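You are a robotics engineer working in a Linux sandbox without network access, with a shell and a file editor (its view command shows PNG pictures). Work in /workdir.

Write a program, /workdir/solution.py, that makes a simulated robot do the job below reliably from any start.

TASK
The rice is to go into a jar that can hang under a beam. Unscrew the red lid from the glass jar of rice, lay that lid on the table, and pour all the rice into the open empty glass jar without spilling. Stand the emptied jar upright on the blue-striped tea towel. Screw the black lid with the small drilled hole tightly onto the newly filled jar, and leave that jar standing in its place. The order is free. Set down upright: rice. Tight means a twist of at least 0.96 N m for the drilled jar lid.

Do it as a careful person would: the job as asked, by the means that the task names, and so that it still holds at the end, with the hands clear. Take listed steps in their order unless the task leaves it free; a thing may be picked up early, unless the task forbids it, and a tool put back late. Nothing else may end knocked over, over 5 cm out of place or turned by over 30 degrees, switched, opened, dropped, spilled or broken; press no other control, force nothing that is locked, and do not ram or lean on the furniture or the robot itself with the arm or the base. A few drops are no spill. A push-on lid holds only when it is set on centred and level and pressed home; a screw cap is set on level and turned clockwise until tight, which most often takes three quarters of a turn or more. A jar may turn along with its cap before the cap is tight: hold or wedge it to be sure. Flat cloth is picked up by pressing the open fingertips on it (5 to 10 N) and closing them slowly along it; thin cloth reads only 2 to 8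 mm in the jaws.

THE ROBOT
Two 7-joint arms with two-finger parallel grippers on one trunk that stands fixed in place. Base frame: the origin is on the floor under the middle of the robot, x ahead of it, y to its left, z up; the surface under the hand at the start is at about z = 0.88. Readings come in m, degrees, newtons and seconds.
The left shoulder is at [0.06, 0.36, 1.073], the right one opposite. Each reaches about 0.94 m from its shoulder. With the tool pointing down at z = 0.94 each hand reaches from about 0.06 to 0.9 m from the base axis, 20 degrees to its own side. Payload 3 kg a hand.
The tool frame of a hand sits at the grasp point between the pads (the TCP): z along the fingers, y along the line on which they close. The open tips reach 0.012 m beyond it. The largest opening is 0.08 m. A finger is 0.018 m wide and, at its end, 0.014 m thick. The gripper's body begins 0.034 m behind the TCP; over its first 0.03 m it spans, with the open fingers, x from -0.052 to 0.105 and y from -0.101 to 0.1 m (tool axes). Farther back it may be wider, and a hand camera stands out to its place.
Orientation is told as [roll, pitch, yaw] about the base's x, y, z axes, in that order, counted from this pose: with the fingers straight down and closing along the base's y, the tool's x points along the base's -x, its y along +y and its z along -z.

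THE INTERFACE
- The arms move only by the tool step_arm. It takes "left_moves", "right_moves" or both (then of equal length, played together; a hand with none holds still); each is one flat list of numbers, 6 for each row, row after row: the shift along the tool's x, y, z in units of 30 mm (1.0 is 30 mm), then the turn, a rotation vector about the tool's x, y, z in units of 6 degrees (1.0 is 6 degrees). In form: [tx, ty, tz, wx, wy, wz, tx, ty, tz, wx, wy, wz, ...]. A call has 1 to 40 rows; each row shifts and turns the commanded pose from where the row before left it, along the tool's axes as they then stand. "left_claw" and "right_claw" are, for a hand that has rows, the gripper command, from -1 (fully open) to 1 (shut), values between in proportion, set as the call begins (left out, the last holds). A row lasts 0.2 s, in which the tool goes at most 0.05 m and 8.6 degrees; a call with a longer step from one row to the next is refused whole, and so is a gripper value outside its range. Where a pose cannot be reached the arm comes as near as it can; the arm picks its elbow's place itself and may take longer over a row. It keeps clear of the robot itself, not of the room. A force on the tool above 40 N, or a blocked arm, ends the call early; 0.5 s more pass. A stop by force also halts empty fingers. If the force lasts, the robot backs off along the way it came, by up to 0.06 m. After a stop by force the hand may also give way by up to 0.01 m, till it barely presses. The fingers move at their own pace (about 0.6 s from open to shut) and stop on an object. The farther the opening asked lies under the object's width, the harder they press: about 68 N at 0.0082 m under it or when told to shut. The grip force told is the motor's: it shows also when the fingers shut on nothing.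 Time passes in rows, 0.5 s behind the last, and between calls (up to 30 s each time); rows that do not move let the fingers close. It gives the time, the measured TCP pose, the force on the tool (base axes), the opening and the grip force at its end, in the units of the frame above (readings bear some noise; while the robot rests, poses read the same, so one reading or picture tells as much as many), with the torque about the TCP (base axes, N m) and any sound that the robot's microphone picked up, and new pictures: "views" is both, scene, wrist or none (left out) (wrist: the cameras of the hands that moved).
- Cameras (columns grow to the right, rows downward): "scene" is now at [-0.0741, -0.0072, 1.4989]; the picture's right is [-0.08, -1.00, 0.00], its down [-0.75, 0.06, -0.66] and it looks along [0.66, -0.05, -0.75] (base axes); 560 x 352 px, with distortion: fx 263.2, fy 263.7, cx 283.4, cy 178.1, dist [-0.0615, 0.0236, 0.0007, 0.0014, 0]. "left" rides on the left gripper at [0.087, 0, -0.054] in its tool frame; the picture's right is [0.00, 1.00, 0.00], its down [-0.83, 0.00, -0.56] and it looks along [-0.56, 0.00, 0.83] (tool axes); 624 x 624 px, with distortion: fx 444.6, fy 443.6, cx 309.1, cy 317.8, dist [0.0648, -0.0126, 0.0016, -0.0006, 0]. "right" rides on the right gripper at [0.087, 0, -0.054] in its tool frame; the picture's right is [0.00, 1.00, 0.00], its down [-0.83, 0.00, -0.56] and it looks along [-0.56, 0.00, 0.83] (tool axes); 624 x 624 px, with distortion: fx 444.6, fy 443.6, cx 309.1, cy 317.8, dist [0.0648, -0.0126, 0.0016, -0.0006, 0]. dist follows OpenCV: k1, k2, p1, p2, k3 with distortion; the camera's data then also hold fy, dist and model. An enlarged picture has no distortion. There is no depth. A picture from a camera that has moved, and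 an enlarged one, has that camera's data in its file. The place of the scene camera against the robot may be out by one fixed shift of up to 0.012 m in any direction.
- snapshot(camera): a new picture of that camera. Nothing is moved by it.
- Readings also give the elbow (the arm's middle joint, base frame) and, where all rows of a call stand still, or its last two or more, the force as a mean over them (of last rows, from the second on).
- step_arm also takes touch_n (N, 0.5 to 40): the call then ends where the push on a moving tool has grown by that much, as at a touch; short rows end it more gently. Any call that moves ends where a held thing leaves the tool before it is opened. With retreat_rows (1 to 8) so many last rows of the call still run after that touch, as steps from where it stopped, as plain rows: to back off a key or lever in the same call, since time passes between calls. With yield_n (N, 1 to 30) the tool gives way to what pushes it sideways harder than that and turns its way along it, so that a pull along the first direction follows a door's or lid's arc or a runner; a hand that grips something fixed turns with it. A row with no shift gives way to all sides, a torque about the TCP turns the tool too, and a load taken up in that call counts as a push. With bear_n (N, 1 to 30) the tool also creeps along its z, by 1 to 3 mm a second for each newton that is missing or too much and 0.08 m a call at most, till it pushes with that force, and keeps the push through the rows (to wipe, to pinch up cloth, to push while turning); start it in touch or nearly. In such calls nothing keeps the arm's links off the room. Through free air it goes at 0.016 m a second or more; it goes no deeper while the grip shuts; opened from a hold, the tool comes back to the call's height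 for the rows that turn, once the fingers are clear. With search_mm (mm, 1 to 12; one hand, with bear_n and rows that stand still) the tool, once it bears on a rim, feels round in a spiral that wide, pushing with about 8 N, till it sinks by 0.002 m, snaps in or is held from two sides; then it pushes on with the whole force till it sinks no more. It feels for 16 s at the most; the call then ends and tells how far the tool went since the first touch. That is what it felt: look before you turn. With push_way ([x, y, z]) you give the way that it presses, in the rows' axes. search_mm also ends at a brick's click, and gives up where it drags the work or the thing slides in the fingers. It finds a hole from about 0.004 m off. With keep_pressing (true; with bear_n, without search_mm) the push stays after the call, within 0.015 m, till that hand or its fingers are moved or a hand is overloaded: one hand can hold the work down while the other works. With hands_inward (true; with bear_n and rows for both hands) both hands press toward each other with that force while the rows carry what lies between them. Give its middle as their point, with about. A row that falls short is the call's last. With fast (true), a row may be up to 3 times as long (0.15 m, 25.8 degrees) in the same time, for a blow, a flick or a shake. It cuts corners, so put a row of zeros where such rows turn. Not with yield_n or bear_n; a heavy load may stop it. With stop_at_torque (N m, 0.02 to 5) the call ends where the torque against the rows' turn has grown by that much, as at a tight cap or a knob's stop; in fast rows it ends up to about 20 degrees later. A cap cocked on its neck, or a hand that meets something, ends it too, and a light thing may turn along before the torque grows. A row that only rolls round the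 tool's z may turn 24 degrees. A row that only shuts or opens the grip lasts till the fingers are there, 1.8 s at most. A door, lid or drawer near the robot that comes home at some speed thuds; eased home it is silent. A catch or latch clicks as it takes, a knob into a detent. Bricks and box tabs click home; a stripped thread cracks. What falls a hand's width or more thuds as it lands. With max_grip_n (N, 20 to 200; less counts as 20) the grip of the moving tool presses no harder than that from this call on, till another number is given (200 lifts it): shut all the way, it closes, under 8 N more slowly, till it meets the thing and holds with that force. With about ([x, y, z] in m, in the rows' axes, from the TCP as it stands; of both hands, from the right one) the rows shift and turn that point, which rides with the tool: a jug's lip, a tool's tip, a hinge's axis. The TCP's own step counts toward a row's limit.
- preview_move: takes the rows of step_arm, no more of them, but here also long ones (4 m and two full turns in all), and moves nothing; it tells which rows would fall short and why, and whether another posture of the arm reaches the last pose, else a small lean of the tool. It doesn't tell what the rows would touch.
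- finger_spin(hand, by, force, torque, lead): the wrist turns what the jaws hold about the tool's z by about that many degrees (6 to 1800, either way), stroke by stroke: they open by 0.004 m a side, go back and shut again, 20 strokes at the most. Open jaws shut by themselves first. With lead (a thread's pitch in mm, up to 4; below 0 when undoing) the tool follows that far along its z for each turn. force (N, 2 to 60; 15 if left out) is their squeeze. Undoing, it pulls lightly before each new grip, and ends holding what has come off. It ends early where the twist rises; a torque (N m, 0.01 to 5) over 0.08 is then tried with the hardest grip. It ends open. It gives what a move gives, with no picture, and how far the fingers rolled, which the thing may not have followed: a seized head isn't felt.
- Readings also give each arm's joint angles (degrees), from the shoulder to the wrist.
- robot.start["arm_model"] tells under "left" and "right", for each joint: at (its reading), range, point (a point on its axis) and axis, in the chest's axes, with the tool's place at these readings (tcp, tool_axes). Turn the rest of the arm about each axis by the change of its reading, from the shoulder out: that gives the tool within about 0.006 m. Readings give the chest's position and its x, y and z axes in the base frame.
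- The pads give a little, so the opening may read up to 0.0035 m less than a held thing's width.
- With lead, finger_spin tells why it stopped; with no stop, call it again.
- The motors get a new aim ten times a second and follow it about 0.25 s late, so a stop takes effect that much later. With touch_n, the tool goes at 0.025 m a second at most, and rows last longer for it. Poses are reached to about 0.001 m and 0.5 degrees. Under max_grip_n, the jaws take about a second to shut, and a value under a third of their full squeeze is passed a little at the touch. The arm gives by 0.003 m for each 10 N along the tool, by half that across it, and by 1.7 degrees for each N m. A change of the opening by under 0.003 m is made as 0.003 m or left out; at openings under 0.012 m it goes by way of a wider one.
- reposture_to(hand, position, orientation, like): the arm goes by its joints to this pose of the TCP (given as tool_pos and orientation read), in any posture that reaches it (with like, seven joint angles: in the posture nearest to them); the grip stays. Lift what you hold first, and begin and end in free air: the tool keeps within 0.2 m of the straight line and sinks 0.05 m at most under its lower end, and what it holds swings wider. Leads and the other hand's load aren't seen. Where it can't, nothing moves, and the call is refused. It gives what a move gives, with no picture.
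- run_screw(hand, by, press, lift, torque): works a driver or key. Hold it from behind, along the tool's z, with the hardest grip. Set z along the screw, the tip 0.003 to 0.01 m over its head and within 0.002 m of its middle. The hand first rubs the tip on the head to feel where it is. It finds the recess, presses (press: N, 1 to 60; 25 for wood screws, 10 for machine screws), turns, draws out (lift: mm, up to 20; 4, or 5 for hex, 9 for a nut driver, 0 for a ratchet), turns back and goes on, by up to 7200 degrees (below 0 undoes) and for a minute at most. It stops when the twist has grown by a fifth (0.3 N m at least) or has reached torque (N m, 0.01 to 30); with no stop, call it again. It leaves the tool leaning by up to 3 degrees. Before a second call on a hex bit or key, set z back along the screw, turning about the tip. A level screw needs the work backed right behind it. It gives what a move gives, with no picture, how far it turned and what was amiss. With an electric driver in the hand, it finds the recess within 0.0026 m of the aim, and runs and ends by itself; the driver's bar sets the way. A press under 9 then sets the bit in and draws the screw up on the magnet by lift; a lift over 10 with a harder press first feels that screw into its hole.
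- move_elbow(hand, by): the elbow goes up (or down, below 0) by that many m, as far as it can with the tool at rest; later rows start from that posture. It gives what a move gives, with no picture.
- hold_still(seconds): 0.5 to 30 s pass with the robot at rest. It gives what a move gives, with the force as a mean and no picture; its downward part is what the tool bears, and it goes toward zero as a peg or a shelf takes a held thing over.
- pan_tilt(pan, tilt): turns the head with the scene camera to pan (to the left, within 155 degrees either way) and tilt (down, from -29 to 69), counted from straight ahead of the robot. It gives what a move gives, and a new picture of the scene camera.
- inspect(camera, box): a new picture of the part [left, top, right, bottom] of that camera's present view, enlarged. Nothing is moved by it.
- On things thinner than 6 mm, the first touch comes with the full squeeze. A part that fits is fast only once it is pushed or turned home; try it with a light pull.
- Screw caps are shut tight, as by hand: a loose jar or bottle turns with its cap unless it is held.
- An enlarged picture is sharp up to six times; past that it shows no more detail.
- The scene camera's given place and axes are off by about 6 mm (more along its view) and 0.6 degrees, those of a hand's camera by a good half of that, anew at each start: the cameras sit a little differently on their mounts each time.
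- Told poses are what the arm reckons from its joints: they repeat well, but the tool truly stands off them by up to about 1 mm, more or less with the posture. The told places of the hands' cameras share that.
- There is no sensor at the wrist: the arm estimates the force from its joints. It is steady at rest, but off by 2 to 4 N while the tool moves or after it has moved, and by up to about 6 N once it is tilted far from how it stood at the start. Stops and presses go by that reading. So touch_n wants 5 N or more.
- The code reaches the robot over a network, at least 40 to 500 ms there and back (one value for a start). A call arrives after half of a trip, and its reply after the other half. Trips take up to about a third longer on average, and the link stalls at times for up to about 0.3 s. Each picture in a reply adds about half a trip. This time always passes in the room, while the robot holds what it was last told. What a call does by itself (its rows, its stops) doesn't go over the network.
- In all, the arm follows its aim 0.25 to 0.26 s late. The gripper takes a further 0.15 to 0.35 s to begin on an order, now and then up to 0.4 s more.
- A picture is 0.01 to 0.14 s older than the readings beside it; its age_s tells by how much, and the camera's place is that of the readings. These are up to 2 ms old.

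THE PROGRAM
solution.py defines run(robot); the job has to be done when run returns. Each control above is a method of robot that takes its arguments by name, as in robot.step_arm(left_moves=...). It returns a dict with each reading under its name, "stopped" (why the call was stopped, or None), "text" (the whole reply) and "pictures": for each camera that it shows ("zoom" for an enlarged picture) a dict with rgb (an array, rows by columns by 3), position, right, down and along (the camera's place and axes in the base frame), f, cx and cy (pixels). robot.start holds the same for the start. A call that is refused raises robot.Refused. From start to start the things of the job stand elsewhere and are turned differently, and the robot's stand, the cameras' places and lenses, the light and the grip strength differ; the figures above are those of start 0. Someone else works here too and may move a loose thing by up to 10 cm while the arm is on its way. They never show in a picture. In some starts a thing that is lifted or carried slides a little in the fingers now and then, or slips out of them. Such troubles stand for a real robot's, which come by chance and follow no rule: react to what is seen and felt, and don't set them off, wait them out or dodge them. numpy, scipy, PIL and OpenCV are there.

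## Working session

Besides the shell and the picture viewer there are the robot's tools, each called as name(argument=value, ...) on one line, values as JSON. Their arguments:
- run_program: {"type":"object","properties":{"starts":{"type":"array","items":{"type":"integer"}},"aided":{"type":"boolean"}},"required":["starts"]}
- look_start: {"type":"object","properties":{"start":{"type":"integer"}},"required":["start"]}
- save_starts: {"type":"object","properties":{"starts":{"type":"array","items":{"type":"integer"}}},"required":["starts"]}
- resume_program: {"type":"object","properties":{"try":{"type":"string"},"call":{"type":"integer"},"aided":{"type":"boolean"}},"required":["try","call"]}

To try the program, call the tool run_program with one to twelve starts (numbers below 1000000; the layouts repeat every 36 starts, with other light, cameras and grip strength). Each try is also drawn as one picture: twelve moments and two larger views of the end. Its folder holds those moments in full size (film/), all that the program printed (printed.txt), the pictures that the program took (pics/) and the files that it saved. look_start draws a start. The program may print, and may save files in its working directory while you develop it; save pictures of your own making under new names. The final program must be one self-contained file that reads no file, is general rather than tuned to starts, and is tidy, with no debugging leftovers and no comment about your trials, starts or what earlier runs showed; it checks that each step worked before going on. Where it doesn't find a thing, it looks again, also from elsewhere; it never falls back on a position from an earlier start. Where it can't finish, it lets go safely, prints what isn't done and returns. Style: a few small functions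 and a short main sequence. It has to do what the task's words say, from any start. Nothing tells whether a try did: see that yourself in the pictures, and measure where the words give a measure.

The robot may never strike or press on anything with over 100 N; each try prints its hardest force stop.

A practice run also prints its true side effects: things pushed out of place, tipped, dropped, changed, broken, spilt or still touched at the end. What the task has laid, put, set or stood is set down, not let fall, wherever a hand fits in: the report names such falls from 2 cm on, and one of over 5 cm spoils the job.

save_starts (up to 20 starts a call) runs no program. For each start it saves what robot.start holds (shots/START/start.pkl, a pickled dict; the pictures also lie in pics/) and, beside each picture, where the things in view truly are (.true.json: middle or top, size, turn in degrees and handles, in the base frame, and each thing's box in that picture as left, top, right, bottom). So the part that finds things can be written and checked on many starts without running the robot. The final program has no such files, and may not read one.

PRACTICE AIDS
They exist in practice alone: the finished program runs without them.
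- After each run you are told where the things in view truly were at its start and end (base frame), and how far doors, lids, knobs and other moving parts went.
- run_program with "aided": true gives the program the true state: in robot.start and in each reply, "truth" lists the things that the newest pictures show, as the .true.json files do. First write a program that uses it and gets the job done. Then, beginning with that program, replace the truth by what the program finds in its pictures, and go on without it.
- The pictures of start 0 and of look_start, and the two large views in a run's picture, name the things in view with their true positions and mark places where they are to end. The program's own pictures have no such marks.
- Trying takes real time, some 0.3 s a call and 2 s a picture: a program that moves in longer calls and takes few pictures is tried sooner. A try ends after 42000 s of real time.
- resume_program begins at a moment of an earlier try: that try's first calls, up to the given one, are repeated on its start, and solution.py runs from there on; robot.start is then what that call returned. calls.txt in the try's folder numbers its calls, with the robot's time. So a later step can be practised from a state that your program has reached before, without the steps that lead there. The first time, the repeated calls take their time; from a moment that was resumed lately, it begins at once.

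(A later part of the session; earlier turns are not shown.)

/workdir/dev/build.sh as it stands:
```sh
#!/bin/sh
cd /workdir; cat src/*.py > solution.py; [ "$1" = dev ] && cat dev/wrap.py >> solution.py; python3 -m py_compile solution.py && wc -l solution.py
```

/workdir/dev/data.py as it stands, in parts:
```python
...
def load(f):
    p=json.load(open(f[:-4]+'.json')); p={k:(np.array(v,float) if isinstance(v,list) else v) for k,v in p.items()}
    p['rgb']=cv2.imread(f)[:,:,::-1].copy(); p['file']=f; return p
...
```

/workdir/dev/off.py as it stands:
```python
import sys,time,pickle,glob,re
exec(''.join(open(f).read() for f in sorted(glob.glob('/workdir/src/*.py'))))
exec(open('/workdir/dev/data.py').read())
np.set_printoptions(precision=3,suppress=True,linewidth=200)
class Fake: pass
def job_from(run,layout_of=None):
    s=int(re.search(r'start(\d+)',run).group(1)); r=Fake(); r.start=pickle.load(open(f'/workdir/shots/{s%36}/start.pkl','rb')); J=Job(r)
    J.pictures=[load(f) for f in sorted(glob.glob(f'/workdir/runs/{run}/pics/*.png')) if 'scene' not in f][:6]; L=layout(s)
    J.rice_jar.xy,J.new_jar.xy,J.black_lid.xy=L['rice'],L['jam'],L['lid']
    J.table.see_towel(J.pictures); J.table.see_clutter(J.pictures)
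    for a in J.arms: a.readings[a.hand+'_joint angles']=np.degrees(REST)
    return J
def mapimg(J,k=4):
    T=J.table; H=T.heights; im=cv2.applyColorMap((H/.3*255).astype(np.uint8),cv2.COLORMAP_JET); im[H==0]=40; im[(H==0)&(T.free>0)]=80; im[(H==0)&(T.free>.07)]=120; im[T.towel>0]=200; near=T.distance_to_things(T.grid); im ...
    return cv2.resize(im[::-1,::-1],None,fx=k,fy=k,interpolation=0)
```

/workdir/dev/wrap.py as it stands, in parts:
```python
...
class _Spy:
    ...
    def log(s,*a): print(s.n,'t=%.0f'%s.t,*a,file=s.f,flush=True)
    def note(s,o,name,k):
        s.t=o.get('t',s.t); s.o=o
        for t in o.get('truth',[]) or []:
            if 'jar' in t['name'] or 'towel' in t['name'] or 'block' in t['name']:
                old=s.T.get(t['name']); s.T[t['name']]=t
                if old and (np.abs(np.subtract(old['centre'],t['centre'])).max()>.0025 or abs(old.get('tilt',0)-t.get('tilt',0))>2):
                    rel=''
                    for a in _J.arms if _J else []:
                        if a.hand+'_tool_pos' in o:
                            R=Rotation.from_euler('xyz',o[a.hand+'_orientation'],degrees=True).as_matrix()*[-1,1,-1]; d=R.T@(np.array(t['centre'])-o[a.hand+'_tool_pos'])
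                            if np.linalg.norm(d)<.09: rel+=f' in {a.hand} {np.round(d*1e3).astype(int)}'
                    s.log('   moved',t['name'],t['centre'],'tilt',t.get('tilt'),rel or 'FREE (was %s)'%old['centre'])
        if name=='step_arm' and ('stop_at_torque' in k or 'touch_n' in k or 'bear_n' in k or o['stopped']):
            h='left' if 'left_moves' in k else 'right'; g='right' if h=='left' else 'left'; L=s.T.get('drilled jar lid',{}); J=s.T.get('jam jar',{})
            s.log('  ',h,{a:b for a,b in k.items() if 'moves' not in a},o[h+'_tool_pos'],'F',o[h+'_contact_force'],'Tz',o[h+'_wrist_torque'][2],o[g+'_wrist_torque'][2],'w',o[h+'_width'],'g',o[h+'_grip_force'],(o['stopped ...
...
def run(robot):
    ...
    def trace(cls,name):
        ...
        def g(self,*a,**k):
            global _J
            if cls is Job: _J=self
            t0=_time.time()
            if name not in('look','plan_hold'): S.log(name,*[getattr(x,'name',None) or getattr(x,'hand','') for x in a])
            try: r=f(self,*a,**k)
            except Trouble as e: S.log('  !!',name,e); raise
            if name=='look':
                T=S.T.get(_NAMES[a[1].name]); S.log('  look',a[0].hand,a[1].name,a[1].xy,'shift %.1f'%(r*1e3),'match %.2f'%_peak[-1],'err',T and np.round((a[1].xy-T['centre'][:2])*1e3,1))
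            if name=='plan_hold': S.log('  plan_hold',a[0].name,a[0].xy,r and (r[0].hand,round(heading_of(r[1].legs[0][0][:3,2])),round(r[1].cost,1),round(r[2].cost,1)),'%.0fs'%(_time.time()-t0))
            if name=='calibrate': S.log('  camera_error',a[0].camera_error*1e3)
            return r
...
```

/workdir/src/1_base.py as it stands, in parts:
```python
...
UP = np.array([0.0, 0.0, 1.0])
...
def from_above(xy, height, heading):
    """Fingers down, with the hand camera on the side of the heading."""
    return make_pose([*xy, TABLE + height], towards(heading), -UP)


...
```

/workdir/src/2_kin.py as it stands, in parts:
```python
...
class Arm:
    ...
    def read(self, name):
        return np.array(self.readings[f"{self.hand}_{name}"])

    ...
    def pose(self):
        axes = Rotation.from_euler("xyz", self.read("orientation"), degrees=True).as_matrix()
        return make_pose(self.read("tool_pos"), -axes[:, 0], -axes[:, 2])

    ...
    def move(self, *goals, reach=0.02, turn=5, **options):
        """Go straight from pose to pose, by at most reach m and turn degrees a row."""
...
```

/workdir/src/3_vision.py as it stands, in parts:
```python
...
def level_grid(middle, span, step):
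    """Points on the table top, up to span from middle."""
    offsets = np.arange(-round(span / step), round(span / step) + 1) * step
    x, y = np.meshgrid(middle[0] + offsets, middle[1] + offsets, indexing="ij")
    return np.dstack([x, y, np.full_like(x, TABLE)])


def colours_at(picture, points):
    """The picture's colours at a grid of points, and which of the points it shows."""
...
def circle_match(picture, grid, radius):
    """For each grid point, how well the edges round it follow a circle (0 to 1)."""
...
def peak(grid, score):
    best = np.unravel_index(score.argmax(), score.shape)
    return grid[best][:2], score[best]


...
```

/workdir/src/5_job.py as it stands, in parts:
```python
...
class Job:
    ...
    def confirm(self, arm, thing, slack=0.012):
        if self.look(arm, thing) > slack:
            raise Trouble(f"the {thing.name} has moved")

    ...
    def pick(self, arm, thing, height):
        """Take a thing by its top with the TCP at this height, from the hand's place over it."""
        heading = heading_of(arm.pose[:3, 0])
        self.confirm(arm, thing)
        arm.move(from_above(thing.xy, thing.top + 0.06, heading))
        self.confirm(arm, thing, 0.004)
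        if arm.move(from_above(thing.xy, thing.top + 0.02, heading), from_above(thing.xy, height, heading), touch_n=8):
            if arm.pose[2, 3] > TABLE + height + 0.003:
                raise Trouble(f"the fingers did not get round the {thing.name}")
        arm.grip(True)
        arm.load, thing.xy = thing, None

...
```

```bash
cd /workdir && cat runs/015_start23/log.txt | cut -c1-260
```

```text
0 t=0 look_round
0 t=0 survey 
22 t=36 calibrate left black lid
29 t=53   look left black lid [0.3402 0.1395] shift 1.1 match 0.56 err [ 0.2 -0.5]
31 t=56   look left black lid [0.3407 0.1405] shift 1.1 match 0.59 err [0.7 0.5]
33 t=60   look left black lid [0.3382 0.14  ] shift 2.5 match 0.57 err [-1.8 -0. ]
33 t=60   camera_error [0.4088 1.4501]
33 t=60 calibrate right rice jar
45 t=79   look right rice jar [ 0.378  -0.2553] shift 1.6 match 0.64 err [ 2.  -0.3]
47 t=82   look right rice jar [ 0.3775 -0.2533] shift 2.1 match 0.75 err [1.5 1.7]
49 t=87   look right rice jar [ 0.377  -0.2573] shift 4.0 match 0.64 err [ 1.  -2.3]
49 t=87   camera_error [-0.8919 -2.0588]
57 t=102    moved timber block [0.8, -0.25, 0.902] tilt 0 FREE (was [0.54, -0.21, 0.902])
58 t=104    moved timber block [0.54, -0.21, 0.902] tilt 0 FREE (was [0.8, -0.25, 0.902])
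60 t=106   look left rice jar [ 0.3745 -0.2536] shift 2.1 match 0.67 err [-1.5  1.4]
61 t=109    moved timber block [0.8, -0.25, 0.902] tilt 0 FREE (was [0.54, -0.21, 0.902])
68 t=123    moved timber block [0.54, -0.21, 0.902] tilt 0 FREE (was [0.8, -0.25, 0.902])
71 t=126   look right black lid [0.3405 0.14  ] shift 1.4 match 0.60 err [ 0.5 -0. ]
75 t=132   look right second jar [0.3552 0.0265] shift 3.6 match 0.64 err [ 0.2 -0.5]
75 t=132 unscrew
75 t=132 find second jar
75 t=132   plan_hold second jar [0.3552 0.0265] ('left', -165, np.float64(3.6), np.float64(4.2)) 3s
75 t=132 find rice jar
75 t=132   plan_hold rice jar [ 0.3745 -0.2536] ('left', -30, np.float64(23.8), np.float64(4.9)) 4s
75 t=132 hold rice jar left  
84 t=157   look left rice jar [ 0.378  -0.2561] shift 4.3 match 0.62 err [ 2.  -1.1]
91 t=168   look right rice jar [ 0.376  -0.2556] shift 2.1 match 0.72 err [ 0.  -0.6]
94 t=173   look right rice jar [ 0.3755 -0.2556] shift 0.5 match 0.76 err [-0.5 -0.6]
106 t=199    right {'touch_n': 8} [0.3754, -0.2561, 1.011] F [2.1, 1.8, -2.9] Tz -0.05 -0.79 w 0.068 g 68.4 ght hand): the force on the tool changed by as much as was asked; the commanded pose now l
112 t=212    moved jar lid [0.376, -0.255, 1.018] tilt 0  in left [75 -1  4] in right [0 0 2]
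112 t=212    right {'touch_n': 8} [0.3756, -0.2551, 1.0199] F [-0.9, 1.7, 0.0] Tz -0.02 -1.04 w 0.0673 g 68.0 
113 t=214    moved jar lid [0.376, -0.257, 1.143] tilt 0  in right [1 0 2]
114 t=214   look right rice jar [ 0.375  -0.2561] shift 0.7 match 0.58 err [-1.  -0.1]
114 t=214 lay_lid
114 t=214 put right  
115 t=219    moved jar lid [0.37, -0.491, 1.142] tilt 1  in right [1 0 3]
116 t=228    moved jar lid [0.37, -0.49, 0.918] tilt 1  in right [ 1 -1  2]
116 t=228    right {'touch_n': 15} [0.3689, -0.4891, 0.9202] F [0.9, 0.8, -0.2] Tz -0.01 -0.79 w 0.0673 g 67.2 
117 t=232    moved jar lid [0.37, -0.49, 0.89] tilt 1  in right [1 0 2]
117 t=232    right {'touch_n': 6} [0.3693, -0.4892, 0.892] F [0.8, 0.2, 0.3] Tz 0.07 -0.74 w 0.0673 g 68.0 ight hand): the force on the tool changed by as much as was asked; the commanded pose now 
118 t=233    right {'touch_n': 6} [0.3693, -0.4892, 0.8921] F [1.5, -0.4, 0.7] Tz 0.09 -0.74 w 0.0673 g 67.9 ght hand): the force on the tool changed by as much as was asked; the commanded pose now l
119 t=235    moved jar lid [0.37, -0.49, 0.885] tilt 0  in right [1 0 7]
121 t=237   look right red lid [ 0.3698 -0.4892] shift 0.5 match 0.65 err [-0.2  0.8]
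121 t=237 pour
121 t=237 find second jar
125 t=249    moved rice jar [0.409, -0.068, 0.982] tilt 0  in left [0 0 4]
126 t=254    moved rice jar [0.403, -0.057, 1.03] tilt 60  in left [1 0 3]
130 t=260   look right second jar [0.3542 0.027 ] shift 1.1 match 0.65 err [-0.8  0. ]
131 t=270    moved rice jar [0.387, -0.029, 1.063] tilt 106  in left [1 0 4]
132 t=278    moved rice jar [0.362, 0.013, 1.085] tilt 150  in left [1 0 4]
135 t=289    moved rice jar [0.41, -0.067, 0.983] tilt 0  in left [1 0 4]
135 t=289    moved timber block [0.8, -0.25, 0.902] tilt 0 FREE (was [0.54, -0.21, 0.902])
135 t=289 stand_on_towel
136 t=291    moved timber block [0.54, -0.21, 0.902] tilt 0 FREE (was [0.8, -0.25, 0.902])
138 t=296 put left  
139 t=304    moved rice jar [0.701, 0.209, 0.984] tilt 0  in left [0 0 4]
140 t=305    moved rice jar [0.701, 0.209, 0.967] tilt 0  in left [1 0 3]
140 t=305    left {'touch_n': 15} [0.6993, 0.2061, 0.9661] F [-1.6, 6.1, -0.9] Tz -0.74 0.03 w 0.07 g 67.2 
141 t=308    moved rice jar [0.701, 0.209, 0.943] tilt 0  in left [0 0 3]
141 t=308    left {'touch_n': 6} [0.6991, 0.2062, 0.9429] F [-1.7, 5.9, 0.6] Tz -0.67 0.06 w 0.07 g 67.3 eft hand): the force on the tool changed by as much as was asked; the commanded pose now l
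142 t=309    left {'touch_n': 6} [0.6992, 0.2061, 0.9428] F [-1.5, 6.6, 2.8] Tz -0.76 0.1 w 0.07 g 67.7 ft hand): the force on the tool changed by as much as was asked; the commanded pose now li
148 t=320   look left rice jar [0.7002 0.2101] shift 1.1 match 0.60 err [-0.8  1.1]
148 t=320 screw_on
148 t=320 find black lid
148 t=320 find second jar
148 t=320   plan_hold second jar [0.3542 0.027 ] ('right', 180, np.float64(3.5), np.float64(4.4)) 3s
151 t=329 pick left black lid 
152 t=329   look left black lid [0.3395 0.141 ] shift 1.4 match 0.55 err [-0.5  1. ]
154 t=331   look left black lid [0.339  0.1455] shift 4.5 match 0.46 err [-1.   5.5]
154 t=331   !! pick the black lid has moved
154 t=331   !! screw_on the black lid has moved
154 t=331 withdraw
159 t=341 screw_on
159 t=341 find black lid
159 t=341 find second jar
159 t=341   plan_hold second jar [0.3542 0.027 ] ('right', 180, np.float64(3.4), np.float64(4.4)) 3s
164 t=352 pick left black lid 
165 t=352   look left black lid [0.3395 0.1415] shift 4.0 match 0.57 err [-0.5  1.5]
167 t=355   look left black lid [0.3385 0.145 ] shift 3.6 match 0.46 err [-1.5  5. ]
168 t=358    left {'touch_n': 8} [0.3383, 0.1454, 0.894] F [0.5, -0.1, 0.8] Tz 0.13 -0.07 w 0.0799 g 0.1 
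169 t=361 hold second jar right  
170 t=364    moved drilled jar lid [0.338, 0.14, 1.092] tilt 0  in left [-6  0  8]
171 t=366    moved drilled jar lid [0.427, 0.243, 1.175] tilt 4  in left [-5  0  9]
172 t=367    moved drilled jar lid [0.469, 0.346, 1.246] tilt 5  in left [-5  0  8]
173 t=369    moved drilled jar lid [0.486, 0.446, 1.297] tilt 4  in left [-6  0  9]
174 t=371    moved drilled jar lid [0.484, 0.551, 1.332] tilt 0  in left [-6  1  8]
177 t=377    moved timber block [0.8, -0.25, 0.902] tilt 0 FREE (was [0.54, -0.21, 0.902])
178 t=379    moved timber block [0.54, -0.21, 0.902] tilt 0 FREE (was [0.8, -0.25, 0.902])
180 t=380   look right second jar [0.3582 0.027 ] shift 4.0 match 0.63 err [3.2 0. ]
182 t=385    moved drilled jar lid [0.526, 0.4, 1.293] tilt 1  in left [-5  0  9]
183 t=387    moved drilled jar lid [0.514, 0.248, 1.247] tilt 2  in left [-6  0  8]
184 t=389    moved drilled jar lid [0.454, 0.118, 1.195] tilt 1  in left [-5  0  8]
185 t=391    moved drilled jar lid [0.359, 0.027, 1.136] tilt 0  in left [-5 -1  9]
187 t=392   look left second jar [0.3557 0.027 ] shift 2.5 match 0.49 err [0.7 0. ]
190 t=397   look left second jar [0.3547 0.0275] shift 1.1 match 0.52 err [-0.3  0.5]
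191 t=400    moved drilled jar lid [0.359, 0.03, 1.039] tilt 0  in left [-5  0  9]
192 t=401    moved drilled jar lid [0.359, 0.03, 1.029] tilt 1  in left [-5  0  8] in right [87  3  1]
193 t=403    moved drilled jar lid [0.359, 0.03, 1.011] tilt 0  in left [-5  0  9] in right [69  3  0]
193 t=403    left {'touch_n': 6} [0.3548, 0.0275, 1.0196] F [-0.7, 0.3, 3.3] Tz -0.01 0.48 w 0.0683 g 68.3 ft hand): the force on the tool changed by as much as was asked; the commanded pose now li
194 t=404    left {'touch_n': 6} [0.355, 0.0272, 1.0196] F [-0.3, -0.2, 1.0] Tz -0.04 0.53 w 0.0683 g 67.7 ft hand): the force on the tool changed by as much as was asked; the commanded pose now li
194 t=404   !! screw_on the black lid does not sit on the jar
194 t=404 withdraw
195 t=407    moved drilled jar lid [0.36, 0.03, 1.151] tilt 0  in left [-5  0  8]
196 t=409    moved drilled jar lid [0.444, 0.109, 1.3] tilt 12  in left [-6  0  9]
197 t=411    moved drilled jar lid [0.461, 0.229, 1.446] tilt 24  in left [-6  0  8]
198 t=413    moved drilled jar lid [0.503, 0.392, 1.394] tilt 13  in left [-5  0  8]
199 t=415    moved drilled jar lid [0.484, 0.552, 1.332] tilt 0  in left [-5  1  8]
202 t=422    moved timber block [0.8, -0.25, 0.902] tilt 0 FREE (was [0.54, -0.21, 0.902])
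203 t=424    moved timber block [0.54, -0.21, 0.902] tilt 0 FREE (was [0.8, -0.25, 0.902])
205 t=429 screw_on
205 t=429 find black lid
205 t=429 survey 
206 t=431    moved drilled jar lid [0.471, 0.401, 1.345] tilt 0  in left [-5  0  8]
207 t=433    moved drilled jar lid [0.412, 0.28, 1.353] tilt 0  in left [-6  0  8]
208 t=435    moved drilled jar lid [0.324, 0.202, 1.353] tilt 1  in left [-5  0  8]
209 t=437    moved drilled jar lid [0.226, 0.168, 1.345] tilt 0  in left [-5  0  8]
211 t=439    moved drilled jar lid [0.324, 0.201, 1.352] tilt 0  in left [-5 -1  9]
212 t=441    moved drilled jar lid [0.412, 0.281, 1.353] tilt 0  in left [-5  0  8]
213 t=443    moved drilled jar lid [0.472, 0.401, 1.345] tilt 0  in left [-6  0  9]
214 t=445    moved drilled jar lid [0.484, 0.552, 1.332] tilt 0  in left [-5  1  8]
233 t=475   look right black lid [ 0.5173 -0.415 ] shift 1.5 match 0.35 err [  34.3 -967. ]
233 t=475 find second jar
233 t=475   plan_hold second jar [0.3547 0.0275] ('left', -135, np.float64(2.8), np.float64(4.1)) 3s
233 t=475   !! screw_on there is no clear way to reach the black lid
233 t=475 withdraw
```

View /workdir/runs/015_start23/film.png

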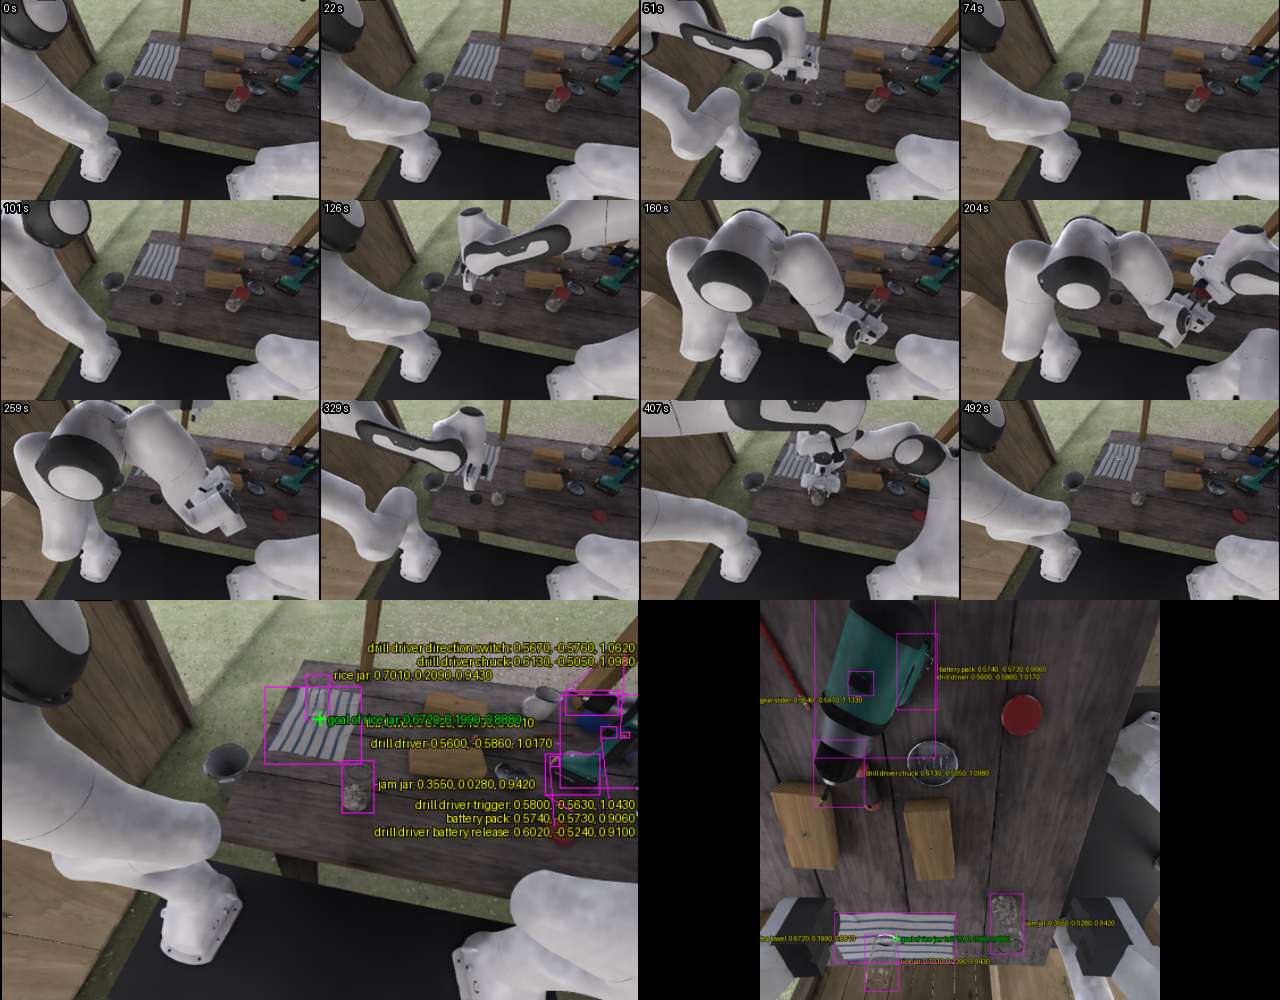

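```bash
cd /workdir && ls runs/015_start23/pics/*.png | tr '\n' ' '; cat dev/data.py dev/tile.py; sed -n 150,170p runs/015_start23/calls.txt | cut -c1-150
```

```text
runs/015_start23/pics/000_left.png runs/015_start23/pics/000_right.png runs/015_start23/pics/000_scene.png runs/015_start23/pics/009_left.png runs/015_start23/pics/015_left.png runs/015_start23/pics/022_right.png runs/015_start23/pics/028_right.png runs/015_start23/pics/037_left.png runs/015_start23/pics/040_left.png runs/015_start23/pics/042_left.png runs/015_start23/pics/058_right.png runs/015_start23/pics/060_right.png runs/015_start23/pics/063_right.png runs/015_start23/pics/077_left.png runs/015_start23/pics/091_right.png runs/015_start23/pics/095_right.png runs/015_start23/pics/106_left.png runs/015_start23/pics/114_right.png runs/015_start23/pics/118_right.png runs/015_start23/pics/141_right.png runs/015_start23/pics/150_right.png runs/015_start23/pics/161_right.png runs/015_start23/pics/166_right.png runs/015_start23/pics/182_left.png runs/015_start23/pics/187_left.png runs/015_start23/pics/189_left.png runs/015_start23/pics/201_left.png runs/015_start23/pics/203_left.png runs/015_start23/pics/217_right.png runs/015_start23/pics/225_left.png runs/015_start23/pics/228_left.png runs/015_start23/pics/250_left.png runs/015_start23/pics/255_left.png runs/015_start23/pics/262_right.png runs/015_start23/pics/267_right.png runs/015_start23/pics/274_right.png import pickle,json,glob,numpy as np,cv2,os
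def load(f):
    p=json.load(open(f[:-4]+'.json')); p={k:(np.array(v,float) if isinstance(v,list) else v) for k,v in p.items()}
    p['rgb']=cv2.imread(f)[:,:,::-1].copy(); p['file']=f; return p
def layout(s):
    T={}
    for c in ('scene','left','right'):
        for t in json.load(open(f'/workdir/shots/{s%36}/pics/000_{c}.true.json'))['things']: T[t['name']]=t
    tw=np.array(T['tea towel']['centre'][:2]); oc=np.array(T['tea towel']['own_corners'])[:,:2]
    a=0 if abs(oc[0][0]-oc[1][0])<.02 else np.pi/4
    R=np.array([[np.cos(a),-np.sin(a)],[np.sin(a),np.cos(a)]])
    tf=lambda p:tw+(np.array(p)-[.672,.2])@R.T
    return dict(rice=np.array(T['rice jar']['centre'][:2]),jam=np.array(T['jam jar']['centre'][:2]),lid=tf([.34,.14]),towel=tw,corners=oc,tf=tf,ang=a)
import sys,cv2,numpy as np
# usage: tile.py out cols size files...
out,cols,sz=sys.argv[1],int(sys.argv[2]),int(sys.argv[3]); ims=[]
for f in sys.argv[4:]:
    im=cv2.imread(f); k=sz/im.shape[1]; im=cv2.resize(im,None,fx=k,fy=k,interpolation=cv2.INTER_AREA if k<1 else cv2.INTER_CUBIC)
    cv2.putText(im,f.split('/')[-1][:-4],(4,14),0,.5,(0,255,255),1); ims.append(im)
rows=[]
for i in range(0,len(ims),cols):
    g=ims[i:i+cols]; H=max(a.shape[0] for a in g); r=np.zeros((H,sz*cols,3),np.uint8)
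    for j,a in enumerate(g): r[:a.shape[0],j*sz:j*sz+a.shape[1]]=a[:,:sz]
    rows.append(r)
cv2.imwrite(out,np.vstack(rows))
150 327.8 s reposture_to
151 328.8 s step_arm
152 329.1 s snapshot
153 331.2 s step_arm
154 331.5 s snapshot
155 334.3 s step_arm
156 336.1 s reposture_to
157 337.9 s reposture_to
158 339.6 s reposture_to
159 341.3 s reposture_to
160 346.2 s reposture_to
161 347.9 s reposture_to
162 349.6 s reposture_to
163 351.4 s reposture_to
164 352.4 s step_arm
165 352.6 s snapshot
166 354.8 s step_arm
167 355.1 s snapshot
168 358.5 s step_arm
169 360.7 s step_arm
170 363.7 s step_arm
```

```bash
cd /workdir && P=runs/015_start23/pics; python3 dev/tile.py dev/v.png 3 460 $P/187_left.png $P/189_left.png $P/161_right.png $P/166_right.png $P/225_left.png $P/217_right.png
```

```text
(no output)
```

View /workdir/dev/v.png

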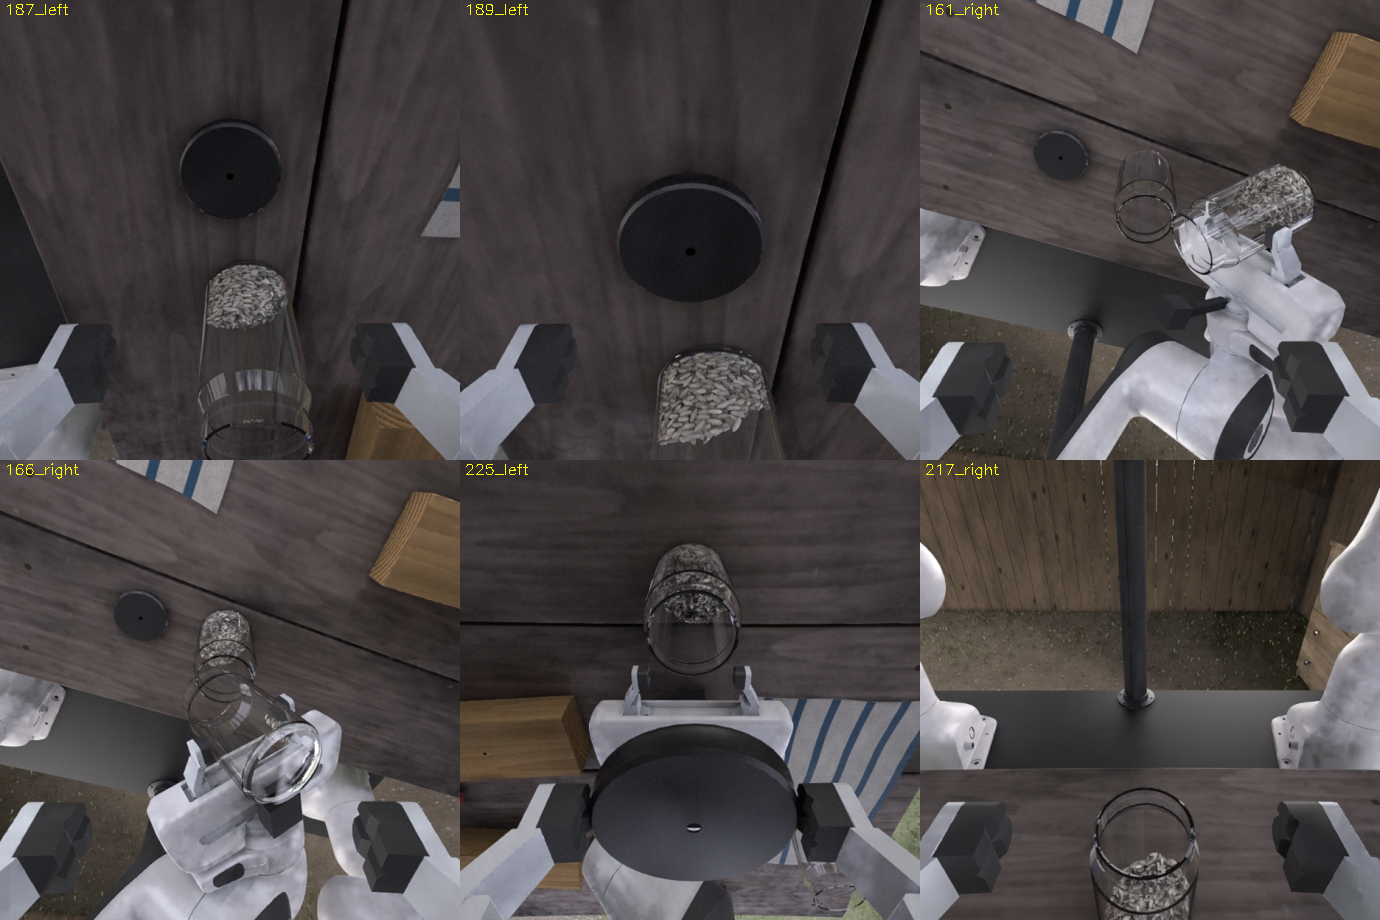

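```bash
cd /workdir && cat > dev/t7.py <<'E'
exec(open('/workdir/dev/off.py').read())
P='/workdir/runs/015_start23/pics/'
ims=[]
for f,xy,top in (('187_left',(.34,.14),.011),('189_left',(.34,.14),.011),('203_left',(.34,.14),.011),('150_right',(.37,-.49),.011),('114_right',(.376,-.255),.127)):
    p=load(P+f+'.png'); 
    g=level_grid(xy,.05,.00025); c,_=colours_at(p,g+top*UP); c=np.clip((c/ np.percentile(c,99))**.7*255,0,255).astype(np.uint8)[...,::-1].copy()
    for r in (.033,): 
        for a in range(0,360,6): cv2.circle(c,(int(200+r/.00025*np.cos(np.radians(a))+.5),int(200+r/.00025*np.sin(np.radians(a))+.5)),0,(0,255,0),-1)
    cv2.circle(c,(200,200),1,(0,0,255),-1)
    ims.append(c); print(f,p['position'])
    g=level_grid(xy,.06,.0005)
    for d in (0,.002,.004,.011):
        print(d,[ '%.2f %s'%(s,np.round((q-xy)*1e3,1)) for r in (.031,.032,.033,.034,.035) for q,s in [peak(g,circle_match(p,g+(top-d)*UP,r))]])
cv2.imwrite('dev/v.png',np.vstack([np.hstack(ims[:3]),np.hstack(ims[3:]+[ims[0]*0])]))
E
python3 dev/t7.py
```

```text
187_left [0.34  0.227 1.084]
0 ['0.71 [1. 0.]', '0.67 [1.  1.5]', '0.61 [0.5 1.5]', '0.52 [-1.   2.5]', '0.43 [4.  2.5]']
0.002 ['0.64 [ 0.5 -0.5]', '0.73 [ 1. -1.]', '0.67 [1.  0.5]', '0.55 [-0.5  1.5]', '0.46 [4. 1.]']
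0.004 ['0.54 [ 0.5 -1. ]', '0.75 [ 1. -2.]', '0.68 [ 1.  -0.5]', '0.56 [0.  0.5]', '0.49 [3.5 0. ]']
0.011 ['0.40 [0. 0.]', '0.52 [ 0. -4.]', '0.74 [ 1. -5.]', '0.68 [ 1.  -3.5]', '0.57 [ 0.5 -3.5]']
189_left [0.339 0.228 1.003]
0 ['0.82 [1. 4.]', '0.57 [2. 4.]', '0.57 [0. 6.]', '0.44 [-1.5  6. ]', '0.39 [5. 6.]']
0.002 ['0.85 [1.  1.5]', '0.77 [1.  2.5]', '0.56 [0.5 4.5]', '0.53 [-0.5  4.5]', '0.42 [4.5 4.5]']
0.004 ['0.84 [1. 0.]', '0.81 [1. 1.]', '0.62 [1.5 1. ]', '0.57 [0. 3.]', '0.47 [-1.5  3. ]']
0.011 ['0.39 [ 0.5 -0.5]', '0.47 [ 2.5 -5.5]', '0.87 [ 1.  -5.5]', '0.80 [ 1.  -4.5]', '0.60 [ 1.5 -4. ]']
203_left [0.34  0.228 1.004]
0 ['0.82 [1.  3.5]', '0.61 [1. 4.]', '0.60 [0.  5.5]', '0.47 [-1.5  5.5]', '0.39 [-3.   5.5]']
0.002 ['0.86 [1. 1.]', '0.79 [1. 2.]', '0.55 [0.5 4. ]', '0.55 [-0.5  4. ]', '0.42 [-2.  4.]']
0.004 ['0.83 [ 1.  -0.5]', '0.81 [1.  0.5]', '0.65 [1. 1.]', '0.58 [0.  2.5]', '0.48 [-1.5  2.5]']
0.011 ['0.37 [1.  3.5]', '0.45 [ 2.5 -6. ]', '0.86 [ 1. -6.]', '0.80 [ 1.  -4.5]', '0.63 [ 1.  -4.5]']
150_right [ 0.393 -0.574  1.087]
0 ['0.41 [ 3.  -5.5]', '0.47 [ 3. -4.]', '0.77 [1.5 2. ]', '0.77 [2.  0.5]', '0.86 [2.  0.5]']
0.002 ['0.40 [ 3. -5.]', '0.45 [ 2.5 -3.5]', '0.69 [1.  2.5]', '0.79 [1.  3.5]', '0.87 [1.5 1.5]']
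0.004 ['0.39 [ 3.  -4.5]', '0.43 [ 2.5 -3. ]', '0.57 [1.  3.5]', '0.81 [1. 4.]', '0.83 [1.5 2. ]']
0.011 ['0.36 [ 1. -3.]', '0.38 [ 2.5 -2. ]', '0.42 [ 2.  -0.5]', '0.50 [0. 6.]', '0.79 [0. 7.]']
114_right [ 0.451 -0.298  1.2  ]
0 ['0.41 [ 9.5 -3.5]', '0.53 [0. 2.]', '0.84 [0. 2.]', '0.81 [1.5 1. ]', '0.79 [1.5 1. ]']
0.002 ['0.41 [ 9.  -3.5]', '0.45 [-3.  2.]', '0.80 [-0.5  2.5]', '0.81 [-1.   2.5]', '0.82 [0.5 1.5]']
0.004 ['0.40 [ 9. -3.]', '0.42 [ 7.5 -3. ]', '0.69 [-1.5  3. ]', '0.84 [-2.  3.]', '0.83 [0. 2.]']
0.011 ['0.39 [ 8.  -2.5]', '0.40 [ 6.5 -2. ]', '0.42 [ 5.5 -1.5]', '0.61 [-4.   4.5]', '0.84 [-4.5  4.5]']
```

View /workdir/dev/v.png

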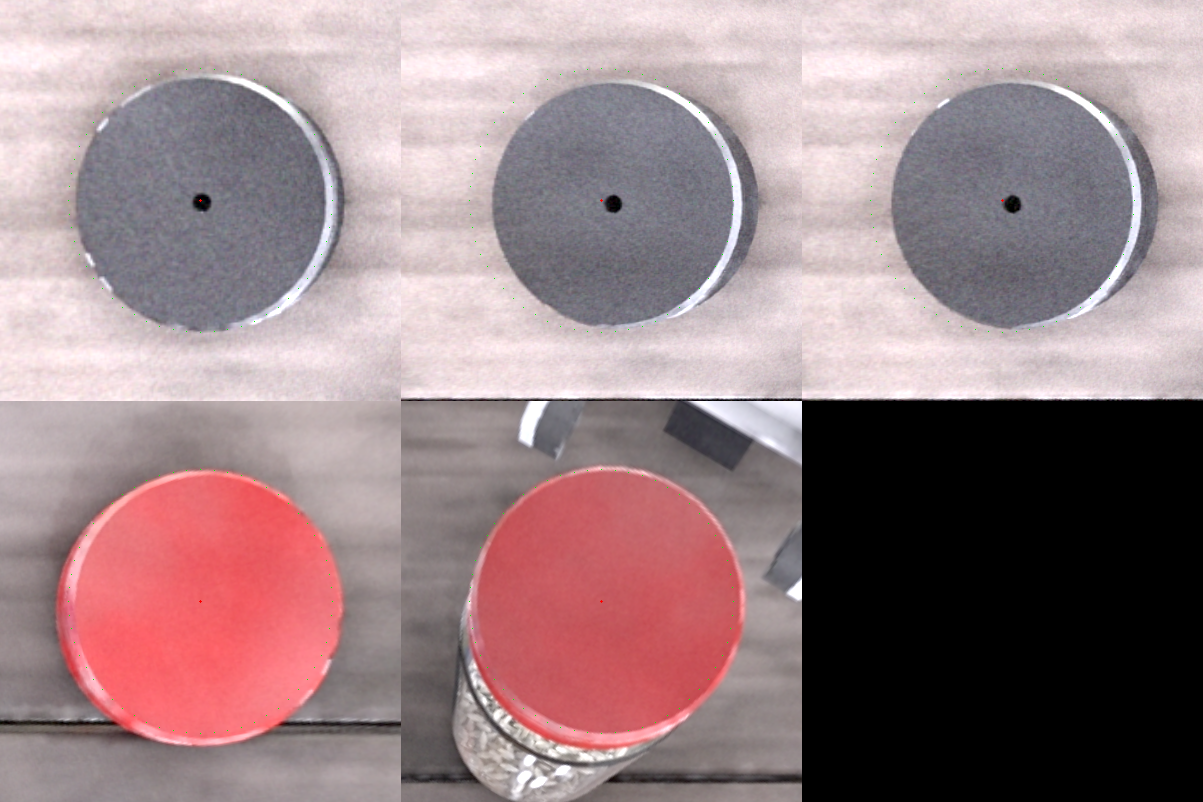

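```bash
cd /workdir && python3 - <<'E'
s=open('src/5_job.py').read()
s=s.replace("""        arm.move(from_above(thing.xy, thing.top + 0.06, heading))
        self.confirm(arm, thing, 0.004)
""","")
open('src/5_job.py','w').write(s)
s=open('dev/wrap.py').read()
s=s.replace(" or 'block' in t['name']","")
s=s.replace("'err',T and np.round((a[1].xy-T['centre'][:2])*1e3,1))","'err',T and np.round((a[1].xy-T['centre'][:2])*1e3,1),'tool',T and np.round((a[1].xy-T['centre'][:2])@a[0].pose[:2,:2]*1e3,1))")
s=s.replace("""                    s.log('   moved',t['name'],t['centre'],'tilt',t.get('tilt'),rel or 'FREE (was %s)'%old['centre'])""",
"""                    key=np.array([int(x) for x in __import__('re').findall(r'-?\\d+',rel)][:3] or [99]*3); last=s.K.get(t['name']); s.K[t['name']]=key
                    if not rel or last is None or np.abs(key-last).max()>1 : s.log('   moved',t['name'],t['centre'],'tilt',t.get('tilt'),rel or 'FREE (was %s)'%old['centre'])""")
s=s.replace("s.T={};","s.T={}; s.K={};")
open('dev/wrap.py','w').write(s)
E
dev/build.sh dev
```

```text
1017 solution.py
```

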